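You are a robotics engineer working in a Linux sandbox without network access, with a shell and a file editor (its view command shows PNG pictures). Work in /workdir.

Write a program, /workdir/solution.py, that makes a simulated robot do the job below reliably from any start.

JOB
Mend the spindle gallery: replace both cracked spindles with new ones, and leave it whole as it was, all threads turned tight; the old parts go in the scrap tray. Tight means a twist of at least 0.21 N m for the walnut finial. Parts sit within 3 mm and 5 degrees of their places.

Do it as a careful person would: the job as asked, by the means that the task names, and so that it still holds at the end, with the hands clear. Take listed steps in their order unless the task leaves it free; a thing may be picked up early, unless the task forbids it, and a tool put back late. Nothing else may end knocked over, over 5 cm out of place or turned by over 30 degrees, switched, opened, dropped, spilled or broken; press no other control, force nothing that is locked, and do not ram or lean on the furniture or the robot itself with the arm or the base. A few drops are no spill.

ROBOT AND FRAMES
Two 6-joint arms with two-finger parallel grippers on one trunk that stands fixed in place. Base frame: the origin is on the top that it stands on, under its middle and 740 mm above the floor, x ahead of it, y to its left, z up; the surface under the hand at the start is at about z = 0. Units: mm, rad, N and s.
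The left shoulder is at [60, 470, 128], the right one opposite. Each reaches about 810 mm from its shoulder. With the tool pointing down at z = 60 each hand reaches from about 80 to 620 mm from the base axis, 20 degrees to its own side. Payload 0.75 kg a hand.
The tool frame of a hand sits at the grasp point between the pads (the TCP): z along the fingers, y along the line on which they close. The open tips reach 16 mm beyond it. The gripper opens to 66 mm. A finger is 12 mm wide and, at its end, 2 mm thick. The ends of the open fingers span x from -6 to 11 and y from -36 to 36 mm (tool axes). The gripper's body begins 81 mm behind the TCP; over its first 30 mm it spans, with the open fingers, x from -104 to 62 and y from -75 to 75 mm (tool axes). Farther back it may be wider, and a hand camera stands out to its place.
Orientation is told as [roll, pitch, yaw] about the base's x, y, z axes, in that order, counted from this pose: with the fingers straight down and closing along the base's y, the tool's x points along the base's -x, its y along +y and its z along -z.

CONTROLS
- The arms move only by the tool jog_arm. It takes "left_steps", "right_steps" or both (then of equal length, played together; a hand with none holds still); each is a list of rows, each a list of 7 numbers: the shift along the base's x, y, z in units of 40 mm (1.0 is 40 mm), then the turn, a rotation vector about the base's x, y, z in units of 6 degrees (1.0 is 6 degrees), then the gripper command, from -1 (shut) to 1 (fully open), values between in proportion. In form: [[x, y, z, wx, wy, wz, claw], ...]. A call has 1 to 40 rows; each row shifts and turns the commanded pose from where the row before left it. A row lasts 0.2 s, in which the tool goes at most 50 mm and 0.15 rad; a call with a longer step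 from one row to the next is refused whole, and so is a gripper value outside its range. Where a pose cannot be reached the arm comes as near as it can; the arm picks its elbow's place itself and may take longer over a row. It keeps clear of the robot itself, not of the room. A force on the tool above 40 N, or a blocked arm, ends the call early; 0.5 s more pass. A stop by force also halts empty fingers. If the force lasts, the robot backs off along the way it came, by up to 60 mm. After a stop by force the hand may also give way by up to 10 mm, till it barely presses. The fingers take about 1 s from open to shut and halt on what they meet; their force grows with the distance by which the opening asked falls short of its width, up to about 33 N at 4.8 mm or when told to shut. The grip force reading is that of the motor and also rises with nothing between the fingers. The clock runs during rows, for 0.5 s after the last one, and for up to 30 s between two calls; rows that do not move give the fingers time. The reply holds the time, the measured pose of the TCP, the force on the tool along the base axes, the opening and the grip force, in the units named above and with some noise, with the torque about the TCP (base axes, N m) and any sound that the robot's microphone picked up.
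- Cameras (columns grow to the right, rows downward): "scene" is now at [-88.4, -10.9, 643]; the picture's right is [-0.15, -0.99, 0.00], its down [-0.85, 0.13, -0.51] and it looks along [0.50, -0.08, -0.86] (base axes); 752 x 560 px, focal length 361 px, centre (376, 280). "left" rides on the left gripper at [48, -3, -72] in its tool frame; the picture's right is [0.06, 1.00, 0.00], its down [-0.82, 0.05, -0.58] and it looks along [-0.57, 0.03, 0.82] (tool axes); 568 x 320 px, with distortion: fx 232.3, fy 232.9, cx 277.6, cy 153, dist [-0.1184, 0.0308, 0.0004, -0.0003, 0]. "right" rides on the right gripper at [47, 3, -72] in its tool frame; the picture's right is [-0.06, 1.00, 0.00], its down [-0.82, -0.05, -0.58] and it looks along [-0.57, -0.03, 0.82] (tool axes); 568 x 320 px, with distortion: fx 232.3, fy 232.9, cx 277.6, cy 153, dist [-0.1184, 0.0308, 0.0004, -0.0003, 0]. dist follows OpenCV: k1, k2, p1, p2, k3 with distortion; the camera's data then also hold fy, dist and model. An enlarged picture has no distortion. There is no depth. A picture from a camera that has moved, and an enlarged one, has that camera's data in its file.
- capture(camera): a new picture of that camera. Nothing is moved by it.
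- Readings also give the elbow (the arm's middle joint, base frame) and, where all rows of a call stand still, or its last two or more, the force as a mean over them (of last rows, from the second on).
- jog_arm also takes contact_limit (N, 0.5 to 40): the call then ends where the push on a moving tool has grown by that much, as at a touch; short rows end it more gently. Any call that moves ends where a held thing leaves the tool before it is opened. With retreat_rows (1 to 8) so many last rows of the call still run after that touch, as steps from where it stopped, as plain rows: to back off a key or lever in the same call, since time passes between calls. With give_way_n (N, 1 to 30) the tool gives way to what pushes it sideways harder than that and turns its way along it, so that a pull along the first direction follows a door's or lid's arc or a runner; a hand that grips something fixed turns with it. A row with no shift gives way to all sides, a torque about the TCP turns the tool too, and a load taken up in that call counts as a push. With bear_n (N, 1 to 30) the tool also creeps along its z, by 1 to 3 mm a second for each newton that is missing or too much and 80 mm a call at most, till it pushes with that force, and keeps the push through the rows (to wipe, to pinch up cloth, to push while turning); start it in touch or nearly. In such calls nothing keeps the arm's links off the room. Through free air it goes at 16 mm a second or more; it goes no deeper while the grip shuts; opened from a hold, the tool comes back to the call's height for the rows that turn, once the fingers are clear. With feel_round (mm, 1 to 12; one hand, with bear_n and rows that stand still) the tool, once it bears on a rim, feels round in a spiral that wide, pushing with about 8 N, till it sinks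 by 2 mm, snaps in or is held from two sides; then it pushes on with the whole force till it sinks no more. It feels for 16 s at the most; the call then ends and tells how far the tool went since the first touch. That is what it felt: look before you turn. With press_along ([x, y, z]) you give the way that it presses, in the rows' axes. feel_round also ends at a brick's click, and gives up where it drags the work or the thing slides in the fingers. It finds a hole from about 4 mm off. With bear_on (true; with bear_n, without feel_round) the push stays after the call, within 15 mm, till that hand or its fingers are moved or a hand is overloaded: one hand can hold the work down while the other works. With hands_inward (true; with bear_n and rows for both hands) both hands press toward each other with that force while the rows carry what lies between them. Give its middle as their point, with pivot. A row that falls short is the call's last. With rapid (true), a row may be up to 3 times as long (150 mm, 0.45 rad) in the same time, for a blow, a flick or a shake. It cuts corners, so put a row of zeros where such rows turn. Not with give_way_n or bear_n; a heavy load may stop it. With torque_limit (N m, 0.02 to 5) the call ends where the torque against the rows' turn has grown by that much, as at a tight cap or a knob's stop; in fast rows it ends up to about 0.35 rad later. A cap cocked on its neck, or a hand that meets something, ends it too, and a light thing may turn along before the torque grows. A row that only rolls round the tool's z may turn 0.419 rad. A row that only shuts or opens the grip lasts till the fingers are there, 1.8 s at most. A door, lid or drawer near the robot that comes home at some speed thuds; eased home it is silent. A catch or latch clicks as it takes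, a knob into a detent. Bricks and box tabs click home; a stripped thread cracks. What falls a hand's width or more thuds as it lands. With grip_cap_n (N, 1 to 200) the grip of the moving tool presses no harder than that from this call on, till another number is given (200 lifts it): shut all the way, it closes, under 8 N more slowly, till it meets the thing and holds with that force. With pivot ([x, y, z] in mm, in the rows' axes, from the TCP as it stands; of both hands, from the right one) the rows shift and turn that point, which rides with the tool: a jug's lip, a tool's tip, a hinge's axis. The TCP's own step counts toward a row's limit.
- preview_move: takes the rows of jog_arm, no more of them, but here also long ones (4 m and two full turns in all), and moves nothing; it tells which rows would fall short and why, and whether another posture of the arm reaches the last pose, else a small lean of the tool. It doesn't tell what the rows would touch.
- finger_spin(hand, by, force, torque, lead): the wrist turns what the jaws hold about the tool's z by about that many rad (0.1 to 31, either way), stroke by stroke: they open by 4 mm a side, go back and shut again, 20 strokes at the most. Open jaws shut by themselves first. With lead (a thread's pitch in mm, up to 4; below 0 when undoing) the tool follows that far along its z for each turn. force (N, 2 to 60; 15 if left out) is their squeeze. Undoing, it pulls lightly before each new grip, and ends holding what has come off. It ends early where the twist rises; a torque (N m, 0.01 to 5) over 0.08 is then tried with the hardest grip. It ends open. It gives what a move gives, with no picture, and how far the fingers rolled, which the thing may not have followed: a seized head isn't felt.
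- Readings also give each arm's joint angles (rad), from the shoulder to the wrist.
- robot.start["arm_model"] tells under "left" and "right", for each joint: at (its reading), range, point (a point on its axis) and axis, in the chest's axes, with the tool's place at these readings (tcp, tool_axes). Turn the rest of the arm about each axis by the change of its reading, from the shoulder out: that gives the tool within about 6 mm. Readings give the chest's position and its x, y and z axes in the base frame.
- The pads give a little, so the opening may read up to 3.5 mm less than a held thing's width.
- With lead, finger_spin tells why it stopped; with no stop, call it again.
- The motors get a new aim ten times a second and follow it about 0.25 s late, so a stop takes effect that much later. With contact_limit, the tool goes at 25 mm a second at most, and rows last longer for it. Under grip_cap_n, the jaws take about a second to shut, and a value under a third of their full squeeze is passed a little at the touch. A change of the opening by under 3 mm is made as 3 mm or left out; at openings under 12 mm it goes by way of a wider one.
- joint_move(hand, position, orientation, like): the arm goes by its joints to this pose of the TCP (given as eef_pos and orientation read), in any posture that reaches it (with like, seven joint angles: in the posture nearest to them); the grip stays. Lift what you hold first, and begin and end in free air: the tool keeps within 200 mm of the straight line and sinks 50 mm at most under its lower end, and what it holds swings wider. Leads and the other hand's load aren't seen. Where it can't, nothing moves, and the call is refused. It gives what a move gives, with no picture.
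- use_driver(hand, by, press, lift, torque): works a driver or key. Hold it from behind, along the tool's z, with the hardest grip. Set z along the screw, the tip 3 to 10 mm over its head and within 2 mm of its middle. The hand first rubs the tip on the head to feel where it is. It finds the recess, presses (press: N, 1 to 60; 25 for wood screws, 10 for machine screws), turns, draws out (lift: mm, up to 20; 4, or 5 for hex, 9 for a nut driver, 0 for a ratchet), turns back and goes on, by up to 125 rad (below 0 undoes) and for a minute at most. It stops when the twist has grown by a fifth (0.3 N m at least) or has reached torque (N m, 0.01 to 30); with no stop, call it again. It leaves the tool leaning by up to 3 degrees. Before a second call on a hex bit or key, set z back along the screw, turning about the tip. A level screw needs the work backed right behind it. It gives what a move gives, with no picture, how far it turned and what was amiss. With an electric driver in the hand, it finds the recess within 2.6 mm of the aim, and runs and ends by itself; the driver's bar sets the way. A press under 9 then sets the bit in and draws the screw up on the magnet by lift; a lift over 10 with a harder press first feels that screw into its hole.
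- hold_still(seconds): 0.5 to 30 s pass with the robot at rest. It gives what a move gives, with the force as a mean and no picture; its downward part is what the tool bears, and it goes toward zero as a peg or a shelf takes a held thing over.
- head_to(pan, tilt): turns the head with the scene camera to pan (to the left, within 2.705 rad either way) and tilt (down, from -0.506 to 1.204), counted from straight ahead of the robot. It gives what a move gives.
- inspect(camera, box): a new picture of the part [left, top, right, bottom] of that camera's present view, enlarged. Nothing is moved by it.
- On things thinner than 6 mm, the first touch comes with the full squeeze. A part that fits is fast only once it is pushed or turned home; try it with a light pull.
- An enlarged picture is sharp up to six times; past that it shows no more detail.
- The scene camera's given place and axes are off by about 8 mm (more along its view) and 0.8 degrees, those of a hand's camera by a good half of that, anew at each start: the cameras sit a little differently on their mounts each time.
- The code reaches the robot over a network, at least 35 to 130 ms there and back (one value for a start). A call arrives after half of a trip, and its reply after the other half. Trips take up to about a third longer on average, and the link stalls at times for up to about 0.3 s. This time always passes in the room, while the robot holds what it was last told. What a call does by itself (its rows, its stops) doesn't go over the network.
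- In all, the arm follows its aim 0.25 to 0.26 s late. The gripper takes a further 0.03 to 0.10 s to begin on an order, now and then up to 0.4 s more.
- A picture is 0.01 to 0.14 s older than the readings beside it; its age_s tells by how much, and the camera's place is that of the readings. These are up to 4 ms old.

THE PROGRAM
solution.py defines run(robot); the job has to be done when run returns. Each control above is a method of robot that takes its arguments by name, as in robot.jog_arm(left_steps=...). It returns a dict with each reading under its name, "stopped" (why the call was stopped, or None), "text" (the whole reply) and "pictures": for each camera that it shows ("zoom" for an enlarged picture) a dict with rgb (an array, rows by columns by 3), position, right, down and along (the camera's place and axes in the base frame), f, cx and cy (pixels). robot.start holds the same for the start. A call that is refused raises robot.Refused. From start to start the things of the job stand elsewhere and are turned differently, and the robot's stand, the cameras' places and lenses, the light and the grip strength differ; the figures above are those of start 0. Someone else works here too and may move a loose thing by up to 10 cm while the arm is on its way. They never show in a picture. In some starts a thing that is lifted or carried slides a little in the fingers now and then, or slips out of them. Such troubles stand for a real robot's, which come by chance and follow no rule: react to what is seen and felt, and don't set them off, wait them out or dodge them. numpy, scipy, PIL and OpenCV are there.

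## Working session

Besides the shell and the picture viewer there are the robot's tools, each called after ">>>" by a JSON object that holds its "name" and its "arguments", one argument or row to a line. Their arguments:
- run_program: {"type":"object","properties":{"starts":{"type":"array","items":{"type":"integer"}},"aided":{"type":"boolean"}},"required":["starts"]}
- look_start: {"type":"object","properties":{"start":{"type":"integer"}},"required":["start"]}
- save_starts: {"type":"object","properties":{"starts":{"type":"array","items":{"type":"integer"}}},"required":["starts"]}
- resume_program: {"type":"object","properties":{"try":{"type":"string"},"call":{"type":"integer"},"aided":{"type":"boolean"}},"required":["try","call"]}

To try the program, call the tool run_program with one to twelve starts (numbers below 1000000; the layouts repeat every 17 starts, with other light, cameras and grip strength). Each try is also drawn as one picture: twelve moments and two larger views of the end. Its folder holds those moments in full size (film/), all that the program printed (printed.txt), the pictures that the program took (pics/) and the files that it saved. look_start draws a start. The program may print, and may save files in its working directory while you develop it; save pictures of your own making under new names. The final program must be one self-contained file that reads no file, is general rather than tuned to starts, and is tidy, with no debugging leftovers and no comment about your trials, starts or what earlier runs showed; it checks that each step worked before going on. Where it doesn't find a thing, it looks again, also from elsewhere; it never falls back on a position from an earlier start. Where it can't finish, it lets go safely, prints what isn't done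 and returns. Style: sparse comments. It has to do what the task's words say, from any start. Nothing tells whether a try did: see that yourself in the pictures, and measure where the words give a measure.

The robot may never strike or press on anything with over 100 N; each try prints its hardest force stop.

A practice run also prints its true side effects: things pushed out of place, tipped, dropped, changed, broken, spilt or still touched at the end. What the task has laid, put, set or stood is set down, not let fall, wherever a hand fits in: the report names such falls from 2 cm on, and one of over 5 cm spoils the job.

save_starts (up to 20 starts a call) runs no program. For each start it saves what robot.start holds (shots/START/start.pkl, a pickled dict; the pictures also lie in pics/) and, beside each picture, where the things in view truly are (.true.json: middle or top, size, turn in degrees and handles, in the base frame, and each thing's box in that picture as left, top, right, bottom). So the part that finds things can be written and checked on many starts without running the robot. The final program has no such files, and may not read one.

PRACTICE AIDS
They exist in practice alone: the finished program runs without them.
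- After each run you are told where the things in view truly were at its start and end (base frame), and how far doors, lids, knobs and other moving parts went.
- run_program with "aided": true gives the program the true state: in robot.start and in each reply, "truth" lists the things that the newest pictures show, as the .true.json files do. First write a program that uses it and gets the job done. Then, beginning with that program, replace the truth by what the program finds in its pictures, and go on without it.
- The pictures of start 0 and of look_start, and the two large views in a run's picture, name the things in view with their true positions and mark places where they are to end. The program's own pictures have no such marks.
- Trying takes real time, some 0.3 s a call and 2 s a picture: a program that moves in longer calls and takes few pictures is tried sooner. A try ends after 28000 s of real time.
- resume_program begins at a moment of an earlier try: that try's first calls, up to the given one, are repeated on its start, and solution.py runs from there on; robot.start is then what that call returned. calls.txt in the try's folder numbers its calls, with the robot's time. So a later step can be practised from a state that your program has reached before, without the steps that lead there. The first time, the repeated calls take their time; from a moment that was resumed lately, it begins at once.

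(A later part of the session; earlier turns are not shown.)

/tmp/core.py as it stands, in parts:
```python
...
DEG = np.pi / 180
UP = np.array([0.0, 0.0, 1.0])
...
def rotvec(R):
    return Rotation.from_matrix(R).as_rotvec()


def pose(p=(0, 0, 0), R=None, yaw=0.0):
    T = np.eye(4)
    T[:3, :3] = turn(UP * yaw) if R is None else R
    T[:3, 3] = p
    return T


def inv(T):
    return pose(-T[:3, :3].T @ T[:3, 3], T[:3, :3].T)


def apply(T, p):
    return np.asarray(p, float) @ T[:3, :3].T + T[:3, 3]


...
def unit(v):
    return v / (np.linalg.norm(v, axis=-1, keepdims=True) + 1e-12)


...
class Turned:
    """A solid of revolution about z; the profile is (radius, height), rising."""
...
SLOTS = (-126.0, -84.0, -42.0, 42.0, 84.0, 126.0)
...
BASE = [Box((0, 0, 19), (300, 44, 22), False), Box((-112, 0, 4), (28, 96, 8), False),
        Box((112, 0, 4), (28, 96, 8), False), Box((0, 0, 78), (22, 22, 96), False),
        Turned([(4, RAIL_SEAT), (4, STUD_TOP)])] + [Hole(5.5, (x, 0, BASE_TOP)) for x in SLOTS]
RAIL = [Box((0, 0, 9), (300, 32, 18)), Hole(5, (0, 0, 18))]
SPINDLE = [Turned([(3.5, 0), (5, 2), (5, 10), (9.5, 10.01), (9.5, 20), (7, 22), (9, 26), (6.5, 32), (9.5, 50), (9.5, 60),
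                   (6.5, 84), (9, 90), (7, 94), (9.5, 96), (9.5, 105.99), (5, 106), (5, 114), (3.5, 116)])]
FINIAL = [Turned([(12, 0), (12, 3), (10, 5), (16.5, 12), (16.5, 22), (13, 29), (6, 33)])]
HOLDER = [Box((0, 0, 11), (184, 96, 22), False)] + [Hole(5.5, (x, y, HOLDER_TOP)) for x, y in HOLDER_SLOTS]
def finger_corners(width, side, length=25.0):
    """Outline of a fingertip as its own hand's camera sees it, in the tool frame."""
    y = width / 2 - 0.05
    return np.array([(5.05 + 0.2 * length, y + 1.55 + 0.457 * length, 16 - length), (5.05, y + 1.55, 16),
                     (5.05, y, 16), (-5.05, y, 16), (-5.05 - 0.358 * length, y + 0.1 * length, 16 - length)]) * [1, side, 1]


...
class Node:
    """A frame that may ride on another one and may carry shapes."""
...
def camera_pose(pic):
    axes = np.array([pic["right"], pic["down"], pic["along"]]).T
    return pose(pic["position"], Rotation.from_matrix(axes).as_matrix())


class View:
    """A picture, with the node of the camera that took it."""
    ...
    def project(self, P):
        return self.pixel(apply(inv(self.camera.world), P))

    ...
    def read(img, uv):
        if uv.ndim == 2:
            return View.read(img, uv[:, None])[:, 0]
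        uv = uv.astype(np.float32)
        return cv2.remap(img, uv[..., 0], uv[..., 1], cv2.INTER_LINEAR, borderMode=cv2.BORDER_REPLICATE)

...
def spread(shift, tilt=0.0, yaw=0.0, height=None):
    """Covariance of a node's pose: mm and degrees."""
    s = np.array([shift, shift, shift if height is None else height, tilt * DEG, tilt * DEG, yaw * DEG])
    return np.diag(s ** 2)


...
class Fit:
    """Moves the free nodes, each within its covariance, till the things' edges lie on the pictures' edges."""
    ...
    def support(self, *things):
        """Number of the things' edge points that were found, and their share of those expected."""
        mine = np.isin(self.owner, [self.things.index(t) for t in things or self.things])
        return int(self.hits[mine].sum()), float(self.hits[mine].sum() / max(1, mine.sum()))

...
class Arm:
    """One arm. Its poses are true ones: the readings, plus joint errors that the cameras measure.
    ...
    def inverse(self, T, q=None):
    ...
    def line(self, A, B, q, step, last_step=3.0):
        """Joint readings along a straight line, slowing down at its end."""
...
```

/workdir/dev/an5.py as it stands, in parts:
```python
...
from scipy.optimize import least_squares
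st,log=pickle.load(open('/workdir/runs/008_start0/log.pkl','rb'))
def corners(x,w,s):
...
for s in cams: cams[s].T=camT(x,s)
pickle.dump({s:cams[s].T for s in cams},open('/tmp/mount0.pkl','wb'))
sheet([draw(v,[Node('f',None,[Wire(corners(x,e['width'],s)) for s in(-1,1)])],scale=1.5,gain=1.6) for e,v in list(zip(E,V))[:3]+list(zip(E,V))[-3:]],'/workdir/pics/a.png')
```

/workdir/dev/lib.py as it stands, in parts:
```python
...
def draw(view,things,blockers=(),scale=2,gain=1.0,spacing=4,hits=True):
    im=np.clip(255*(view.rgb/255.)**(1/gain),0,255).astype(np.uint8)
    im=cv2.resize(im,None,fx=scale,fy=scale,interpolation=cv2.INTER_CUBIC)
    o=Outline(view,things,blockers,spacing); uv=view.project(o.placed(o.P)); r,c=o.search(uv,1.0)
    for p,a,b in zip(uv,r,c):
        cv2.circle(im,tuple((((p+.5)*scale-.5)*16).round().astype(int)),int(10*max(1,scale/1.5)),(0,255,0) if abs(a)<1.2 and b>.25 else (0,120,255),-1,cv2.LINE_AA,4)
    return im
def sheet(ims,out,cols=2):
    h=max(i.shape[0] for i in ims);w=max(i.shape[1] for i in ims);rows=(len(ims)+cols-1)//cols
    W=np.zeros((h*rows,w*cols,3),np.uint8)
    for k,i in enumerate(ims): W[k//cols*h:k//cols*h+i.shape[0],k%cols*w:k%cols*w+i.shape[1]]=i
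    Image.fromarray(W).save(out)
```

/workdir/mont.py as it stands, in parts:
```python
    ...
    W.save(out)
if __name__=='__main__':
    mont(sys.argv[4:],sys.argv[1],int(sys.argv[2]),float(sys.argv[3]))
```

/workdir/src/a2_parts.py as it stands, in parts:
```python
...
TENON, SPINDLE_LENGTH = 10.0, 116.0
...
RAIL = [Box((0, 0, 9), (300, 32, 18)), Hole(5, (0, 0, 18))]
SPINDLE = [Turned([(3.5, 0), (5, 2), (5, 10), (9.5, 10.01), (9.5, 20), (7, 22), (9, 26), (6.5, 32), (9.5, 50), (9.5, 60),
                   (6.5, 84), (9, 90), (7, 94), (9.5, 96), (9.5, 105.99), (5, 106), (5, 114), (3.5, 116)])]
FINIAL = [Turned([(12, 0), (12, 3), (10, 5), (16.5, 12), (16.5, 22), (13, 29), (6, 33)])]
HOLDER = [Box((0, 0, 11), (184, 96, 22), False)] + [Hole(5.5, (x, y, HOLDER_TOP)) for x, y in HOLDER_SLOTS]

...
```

View /tmp/a.png

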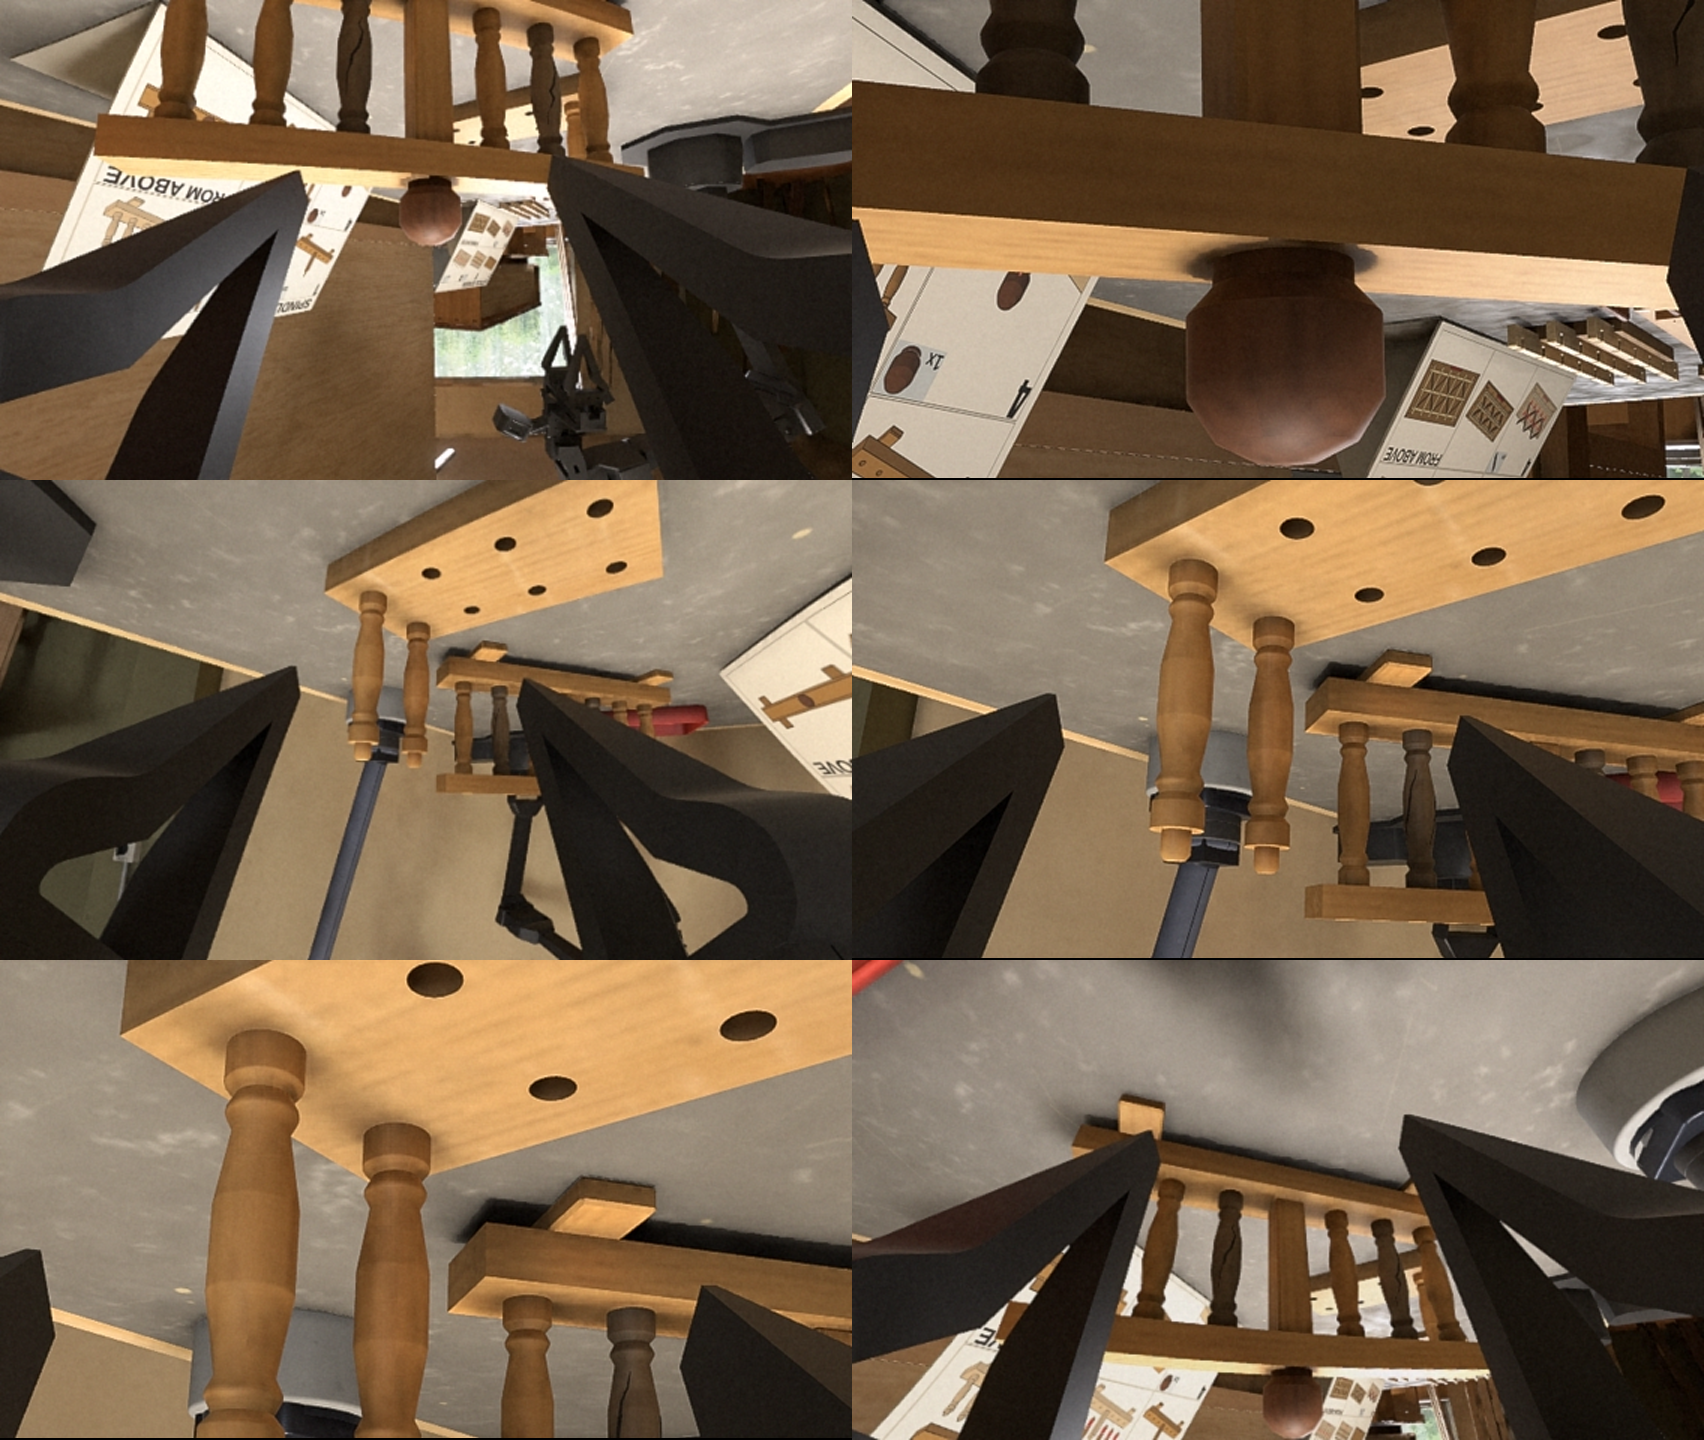

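View /tmp/b.png

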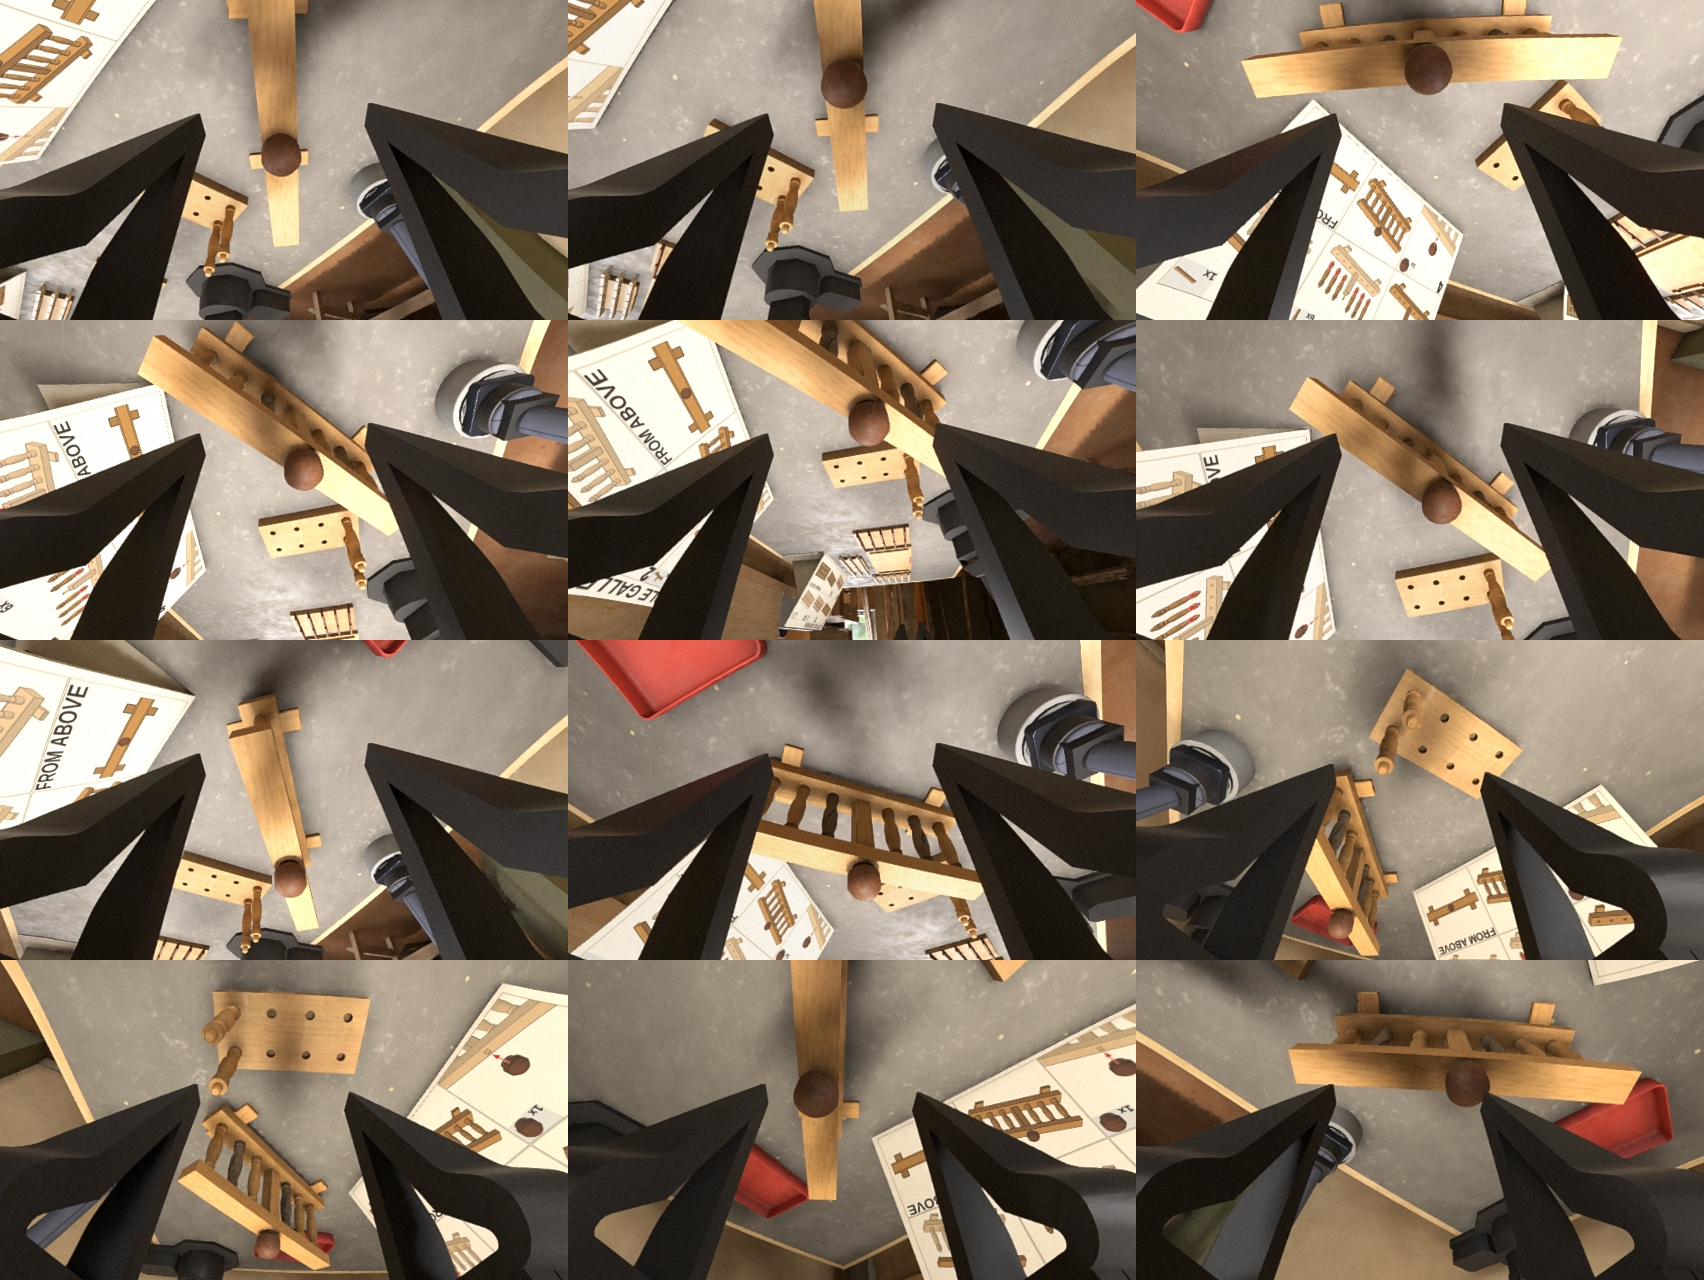

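```bash
cd /workdir/dev; cat > an7.py <<'E'
from lib import *
start,log=pickle.load(open('/workdir/runs/008_start0/log.pkl','rb'))
mount=pickle.load(open('/tmp/mount0.pkl','rb'))
base=Node('base',pose([258,-34,0],yaw=-51*DEG),BASE); rail=Node('rail',pose([0,0,126]),RAIL,base); fin=Node('fin',pose([0,0,18]),FINIAL,rail)
sp=[Node('s',pose([x,0,20]),SPINDLE,base) for x in SLOTS]
holder=Node('holder',pose([274,207,0],yaw=0),HOLDER); ns=[Node('n',pose([-69,y,12]),SPINDLE,holder) for y in (-25,25)]
def mask(v,hand,width):
    for s in (1,-1):
        c=finger_corners(width,s,38); c2=finger_corners(width,s,70)
        uv=v.project(apply(hand.world,np.vstack([c[:4],c2[4]])))
        poly=np.vstack([uv[0]+[s*2000,900],uv,uv[4]+(uv[4]-uv[3])*10,[s*2000,3000]])
        m=np.zeros(v.blind.shape,np.uint8); cv2.fillPoly(m,[poly.round().astype(np.int32)],1); v.blind|=cv2.dilate(m,np.ones((7,7),np.uint8))>0
def rect(v,node,z0,z1,hw,res=12):
    e=apply(inv(node.world),v.camera.at); a=unit(np.array([-e[1],e[0],0]))
    s,z=np.meshgrid(np.arange(-hw,hw,1/res),np.arange(z1,z0,-1/res))
    P=apply(node.world,s[...,None]*a+z[...,None]*UP); im=cv2.remap(v.rgb,*np.moveaxis(v.project(P).astype(np.float32),-1,0),cv2.INTER_CUBIC)
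    im=np.clip(255*(im/255.)**.75,0,255).astype(np.uint8)
    for k in range(int(np.ceil(z0/2))*2,z1,2):
        y=int((z1-k)*res); cv2.line(im,(0,y),(12 if k%10 else 30,y),(0,255,0),1)
        if k%10==0: cv2.putText(im,str(k),(32,y+4),0,.45,(0,255,0))
    rz=node.shapes[0].rz
    for sg in (1,-1): cv2.polylines(im,[np.c_[(hw+sg*rz[:,0])*res,(z1-rz[:,1])*res].round().astype(np.int32)],False,(0,255,255),1)
    print('elev',np.degrees(np.arctan2(e[2]-np.array([z0,z1]),np.hypot(*e[:2]))))
    return im
if __name__=='__main__':
    out=[]
    for idx,things in (((37,38,39),[holder]+ns),((27,28),[base,rail,fin]+sp)):
        l=log[idx[0]]; hand=Node('h',l['read'].copy()); cam=Node('c',mount[l['cam']],parent=hand)
        vs=[View(log[i]['pic'],Node('z',inv(camera_pose(l['pic']))@camera_pose(log[i]['pic']),parent=cam)) for i in idx]
        for v in vs: mask(v,hand,l['width'])
        f=Fit(vs,things[:1] if things[0] is holder else things[:2],{hand:spread(10,3,3)},things); print(f.support(),hand.at-l['read'][:3,3],rotvec(hand.T[:3,:3]@l['read'][:3,:3].T)/DEG)
        out+=[draw(v,things,scale=1.5) for v in vs[1:]]+[draw(vs[0],things,scale=1.5)]
        if things[0] is holder: r=[rect(v,n,5,120,18) for v in vs[1:] for n in ns]
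        else: r+=[np.vstack([rect(vs[1],fin,-5,38,22),rect(vs[0],sp[2],40,110,22)])]
    sheet(out,'/tmp/a.png'); sheet(r,'/tmp/b.png',5)
E
python3 an7.py
```

```text
(569, 1.0) [ 2.98  1.97 -0.4 ] [-0.79 -0.23 -0.88]
elev [28.19  3.53]
elev [32.39  4.18]
elev [28.19  3.53]
elev [32.39  4.18]
(575, 0.9364820846905537) [ 6.39 -4.15 -5.82] [-2.53 -0.35 -0.91]
elev [15.27  2.38]
elev [32.42 16.32]
```

View /tmp/b.png

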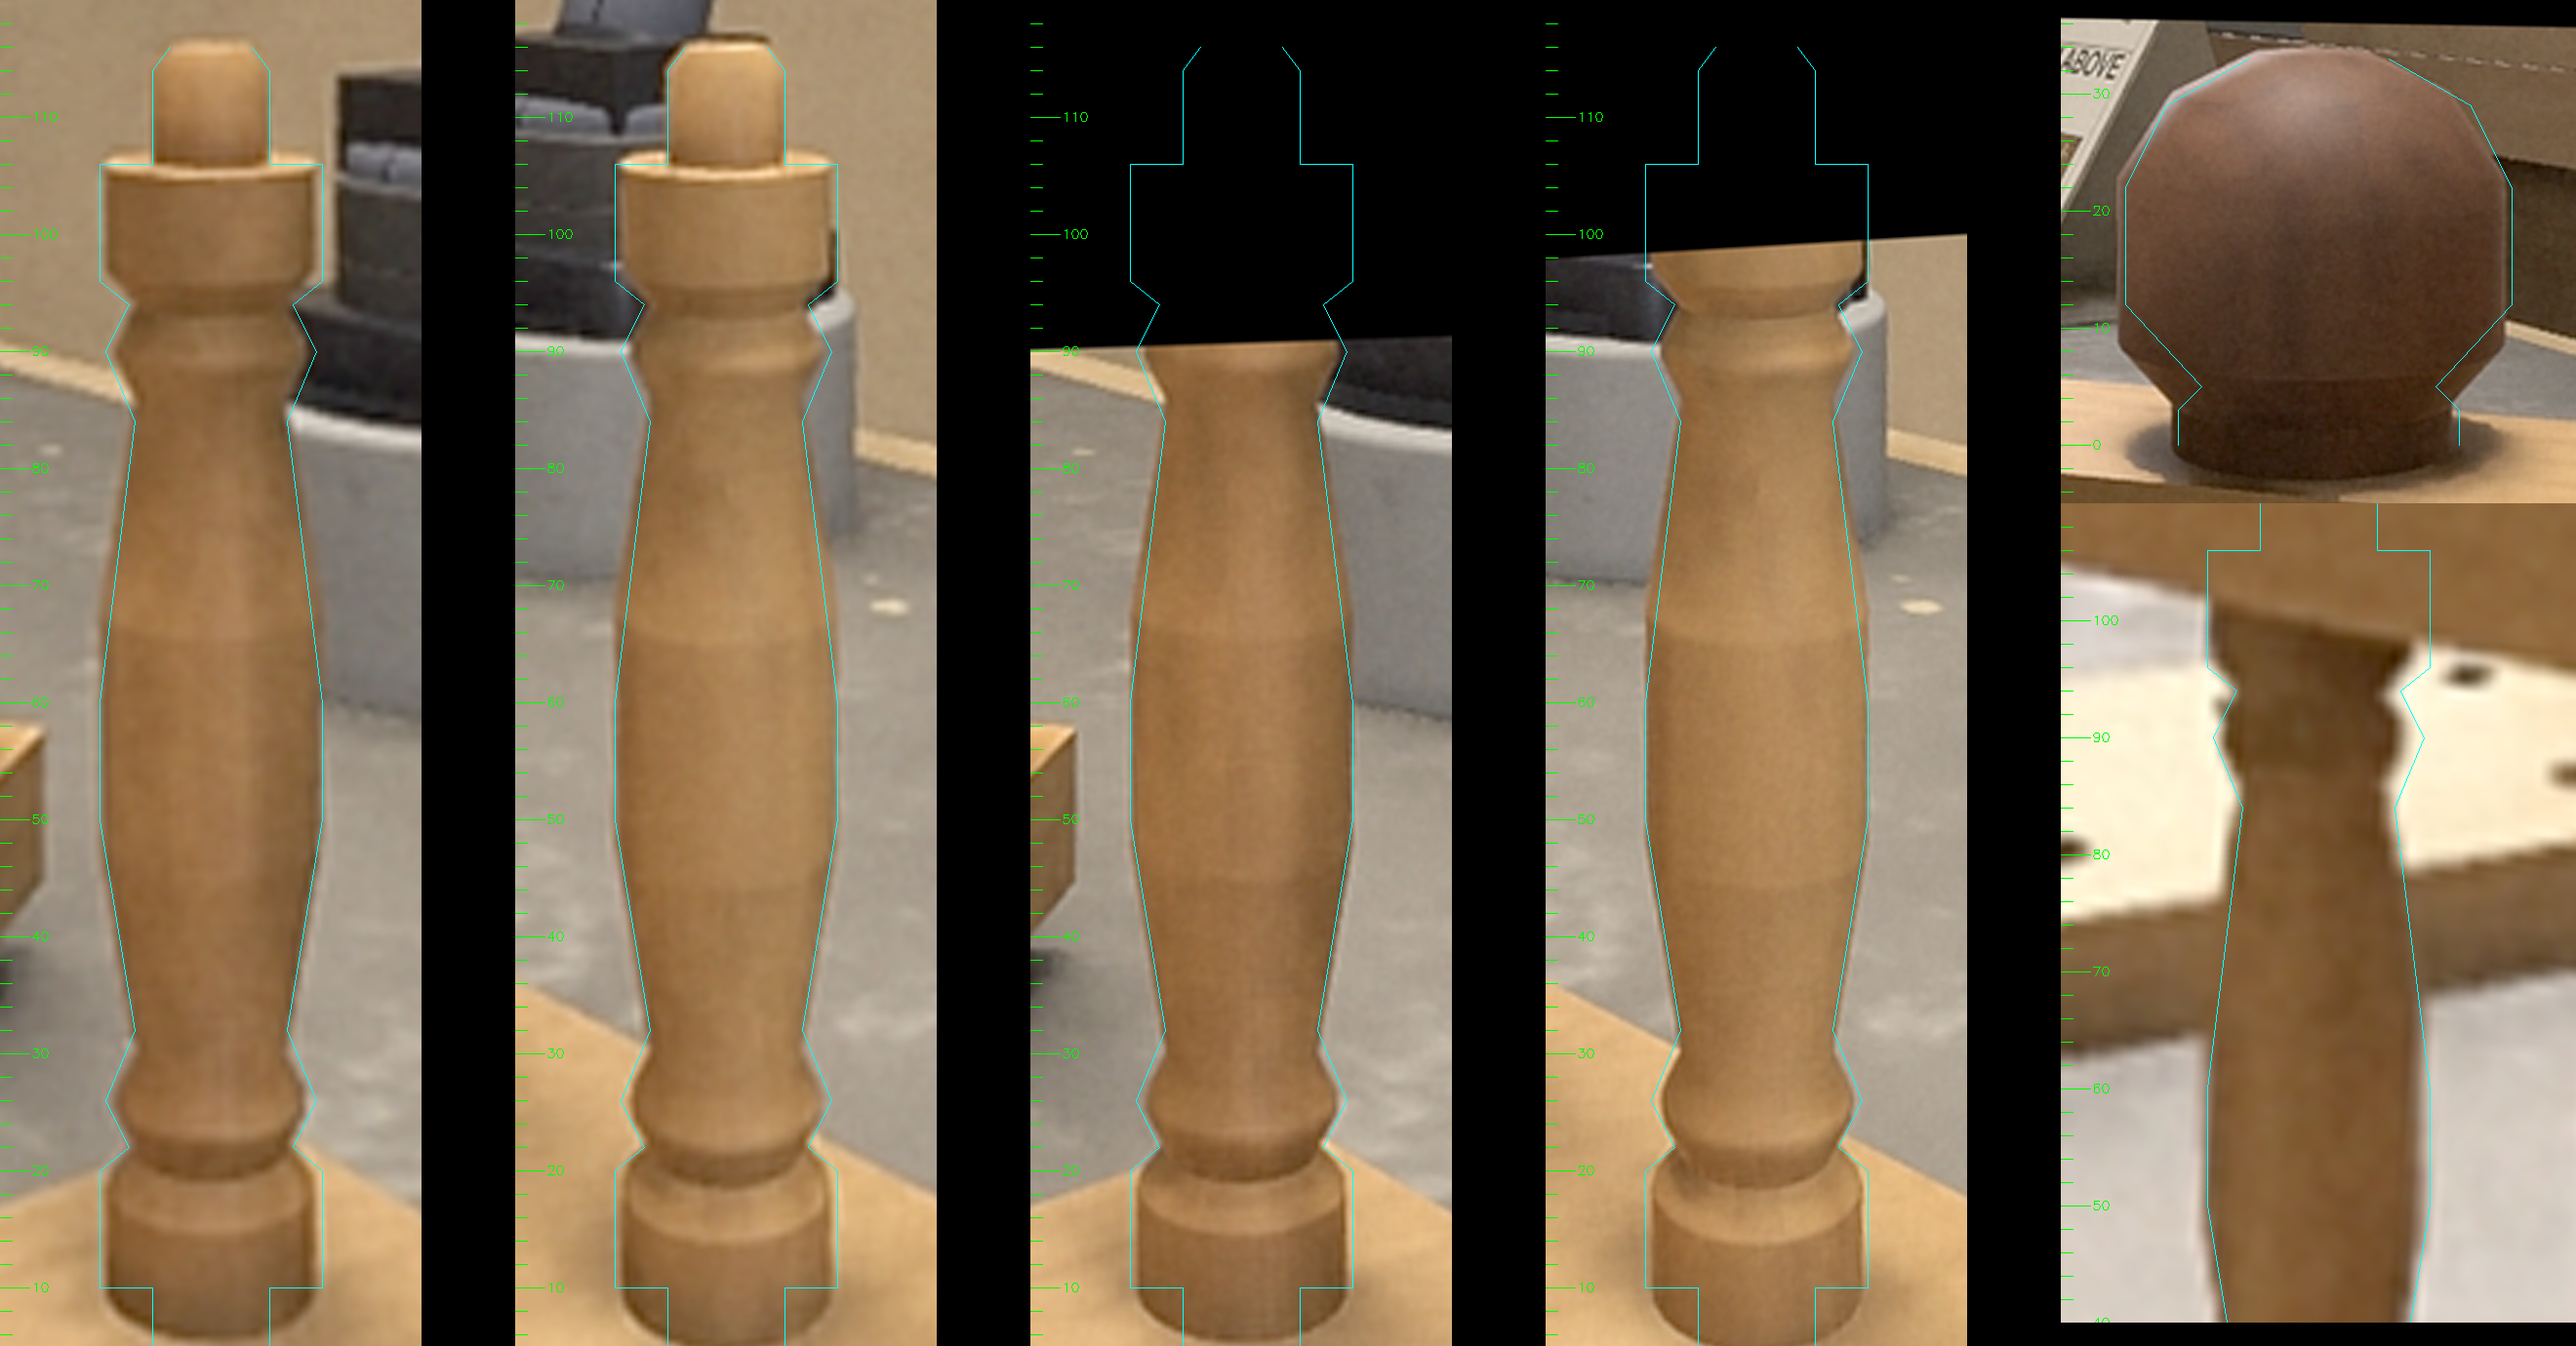

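```bash
cd /workdir; python3 - <<'E'
import re
s=open('src/a2_parts.py').read()
a=s.index('SPINDLE = [');b=s.index('HOLDER = [')
s=s[:a]+'''HALF_SPINDLE = [(3.6, 0), (5, 1.6), (5, 10), (9, 10.01), (9, 19), (6.5, 22.5), (8.2, 26), (6.6, 30.5), (9.5, 48)]
SPINDLE = [Turned(HALF_SPINDLE + [(r, SPINDLE_LENGTH - z) for r, z in HALF_SPINDLE[::-1]])]
FINIAL = [Turned([(12, 0), (12, 3.5), (16.5, 8.5), (16.5, 22.5), (12.3, 30), (5, 33.5)])]
'''+s[b:]
open('src/a2_parts.py','w').write(s)
E
cd dev; cat > an8.py <<'E'
from an7 import *
class Rb: pass
rb=Rb(); rb.start=start
arms={s:Arm(rb,s) for s in ('left','right')}
things=[base,rail,fin,holder]+sp+ns
out=[]
for i,l in enumerate(log):
    if l['tag']!='view': continue
    a=arms[l['cam']]
    hand=Node('h',l['read'].copy()); cam=Node('c',mount[l['cam']],parent=hand)
    v=View(l['pic'],cam); mask(v,hand,l['width'])
    f=Fit([v],things,{hand:spread(10,3,3)},things)
    dq=a.inverse(hand.T,l['q'])-l['q']
    print(i,l['cam'],'%d %.2f'%f.support(),hand.at-l['read'][:3,3],rotvec(hand.T[:3,:3]@l['read'][:3,:3].T)/DEG,'q',l['q'],'dq',dq/DEG,'sd',np.sqrt(np.diag(f.cov))[:3])
    out.append(draw(v,things,scale=1))
sheet(out,'/tmp/a.png',4)
E
python3 an8.py
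```

```text
18 right 355 0.99 [ 5.3  -8.57 -0.49] [-2.57  0.26 -0.1 ] q [ 1.03  0.39  0.94 -0.    1.82 -1.23] dq [-0.63  0.91 -1.28 -1.19  2.69 -0.85] sd [0.62 0.42 0.81]
19 right 299 0.96 [ 6.3  -9.29 -0.5 ] [-2.52  0.05 -0.22] q [ 1.15  0.49  0.75  0.    1.9  -1.11] dq [-0.73  0.69 -1.02 -1.09  2.63 -0.88] sd [0.53 0.37 1.01]
20 right 483 0.88 [ 1.78 -8.16 -1.15] [-2.58  0.55 -0.27] q [ 1.15  0.47  0.79 -0.    1.85  0.46] dq [-0.36  0.62 -0.81 -0.6   2.76 -0.3 ] sd [0.33 0.31 0.4 ]
21 right 625 0.90 [ 3.29 -9.44 -0.51] [-2.67  0.42 -0.07] q [ 1.09  0.24  1.15  0.    1.75 -0.31] dq [-0.57  0.45 -0.52 -0.91  2.62 -0.68] sd [0.41 0.32 0.45]
22 right 553 0.91 [ 3.11 -8.47 -4.1 ] [-2.63  0.46  0.38] q [ 1.03  0.    1.51  0.13  1.3  -0.38] dq [-0.67  0.52 -0.42 -0.71  2.5  -0.83] sd [0.39 0.41 0.6 ]
23 right 583 0.89 [ 2.75 -9.04  2.42] [-2.57  0.42 -0.45] q [ 1.12  0.47  0.81 -0.08  2.11 -0.31] dq [-0.52  0.47 -0.76 -1.04  2.74 -0.63] sd [0.4  0.34 0.51]
24 right 513 0.95 [ 3.88 -8.35 -0.05] [-2.52  0.66  0.06] q [ 0.83  0.19  1.28 -0.01  1.67 -1.27] dq [-0.59  0.94 -1.25 -1.25  2.59 -0.81] sd [0.41 0.35 0.8 ]
25 right 631 0.96 [ 3.85 -8.78  0.58] [-2.61  0.21  0.02] q [ 1.21 -0.09  1.65 -0.    1.6   0.16] dq [-0.71  0.37 -0.45 -0.79  2.58 -0.77] sd [0.68 0.39 0.5 ]
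26 right 624 0.98 [ 3.55 -7.46 -3.03] [-2.59  0.04  0.16] q [ 1.24 -0.25  2.21 -0.08  0.84  0.23] dq [-0.72  0.47 -0.33 -0.48  2.27 -0.93] sd [0.53 0.32 0.34]
27 right 666 0.98 [ 7.16 -4.84 -6.28] [-2.4  -0.44 -0.69] q [ 1.29 -0.37  2.35 -0.56  0.36  0.68] dq [-1.02  0.7  -0.27  0.91  1.55 -2.2 ] sd [0.38 0.26 0.23]
29 left 610 0.89 [-0.19  5.24 -0.75] [ 0.84  0.92 -1.19] q [ 1.04 -0.26  1.82 -0.    1.59 -0.02] dq [-0.76 -0.08  0.23  0.32  1.05 -1.95] sd [0.53 0.47 0.68]
30 left 703 0.91 [ 1.46  5.46 -0.66] [ 0.8   0.64 -1.22] q [ 1.03 -0.25  1.81  0.01  1.6  -0.54] dq [-0.9  -0.07  0.2   0.08  0.89 -2.11] sd [0.49 0.45 0.55]
31 left 765 0.92 [ 1.19  5.57 -0.63] [ 0.7   0.74 -1.23] q [ 0.88 -0.15  1.7   0.    1.6  -0.69] dq [-0.88  0.01  0.12  0.08  0.89 -2.1 ] sd [0.59 0.4  0.52]
32 left 463 0.87 [ 0.35  5.36 -0.66] [ 0.9   0.72 -1.39] q [1.1  0.22 1.2  0.   1.73 0.05] dq [-0.48 -0.16  0.37  0.2   0.94 -1.83] sd [0.67 0.55 0.5 ]
33 left 270 0.98 [ 0.89  4.85 -0.36] [ 1.21  0.94 -1.56] q [ 1.19  0.66  0.54 -0.01  1.95  0.3 ] dq [-0.45  0.41 -0.67  0.41  1.72 -1.87] sd [0.41 0.6  0.66]
34 left 476 0.85 [ 5.41  4.9  -1.19] [ 0.8   0.37 -1.66] q [ 1.19  0.79  0.25 -0.01  2.17 -1.28] dq [-0.74 -0.66  1.61 -0.15 -0.1  -2.48] sd [0.42 0.47 0.38]
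35 left 506 0.91 [ 2.24  5.12 -2.03] [ 0.94  0.32 -1.42] q [ 1.04  0.03  1.44  0.13  1.44 -0.53] dq [-0.76  0.11  0.1   0.25  1.04 -2.09] sd [0.72 0.59 0.66]
36 left 622 0.94 [ 0.03  4.86 -2.8 ] [ 0.99  0.44 -1.11] q [ 1.   -0.56  2.08  0.02  1.27 -0.04] dq [-1.01 -0.11  0.37  0.55  0.85 -2.21] sd [0.48 0.4  0.65]
37 left 576 0.97 [ 3.06  1.97 -0.42] [-0.8  -0.23 -0.88] q [ 0.2   0.    2.09  0.62  1.45 -2.24] dq [-0.63  0.73 -0.57  0.09  0.54 -1.69] sd [0.39 0.25 0.34]
```

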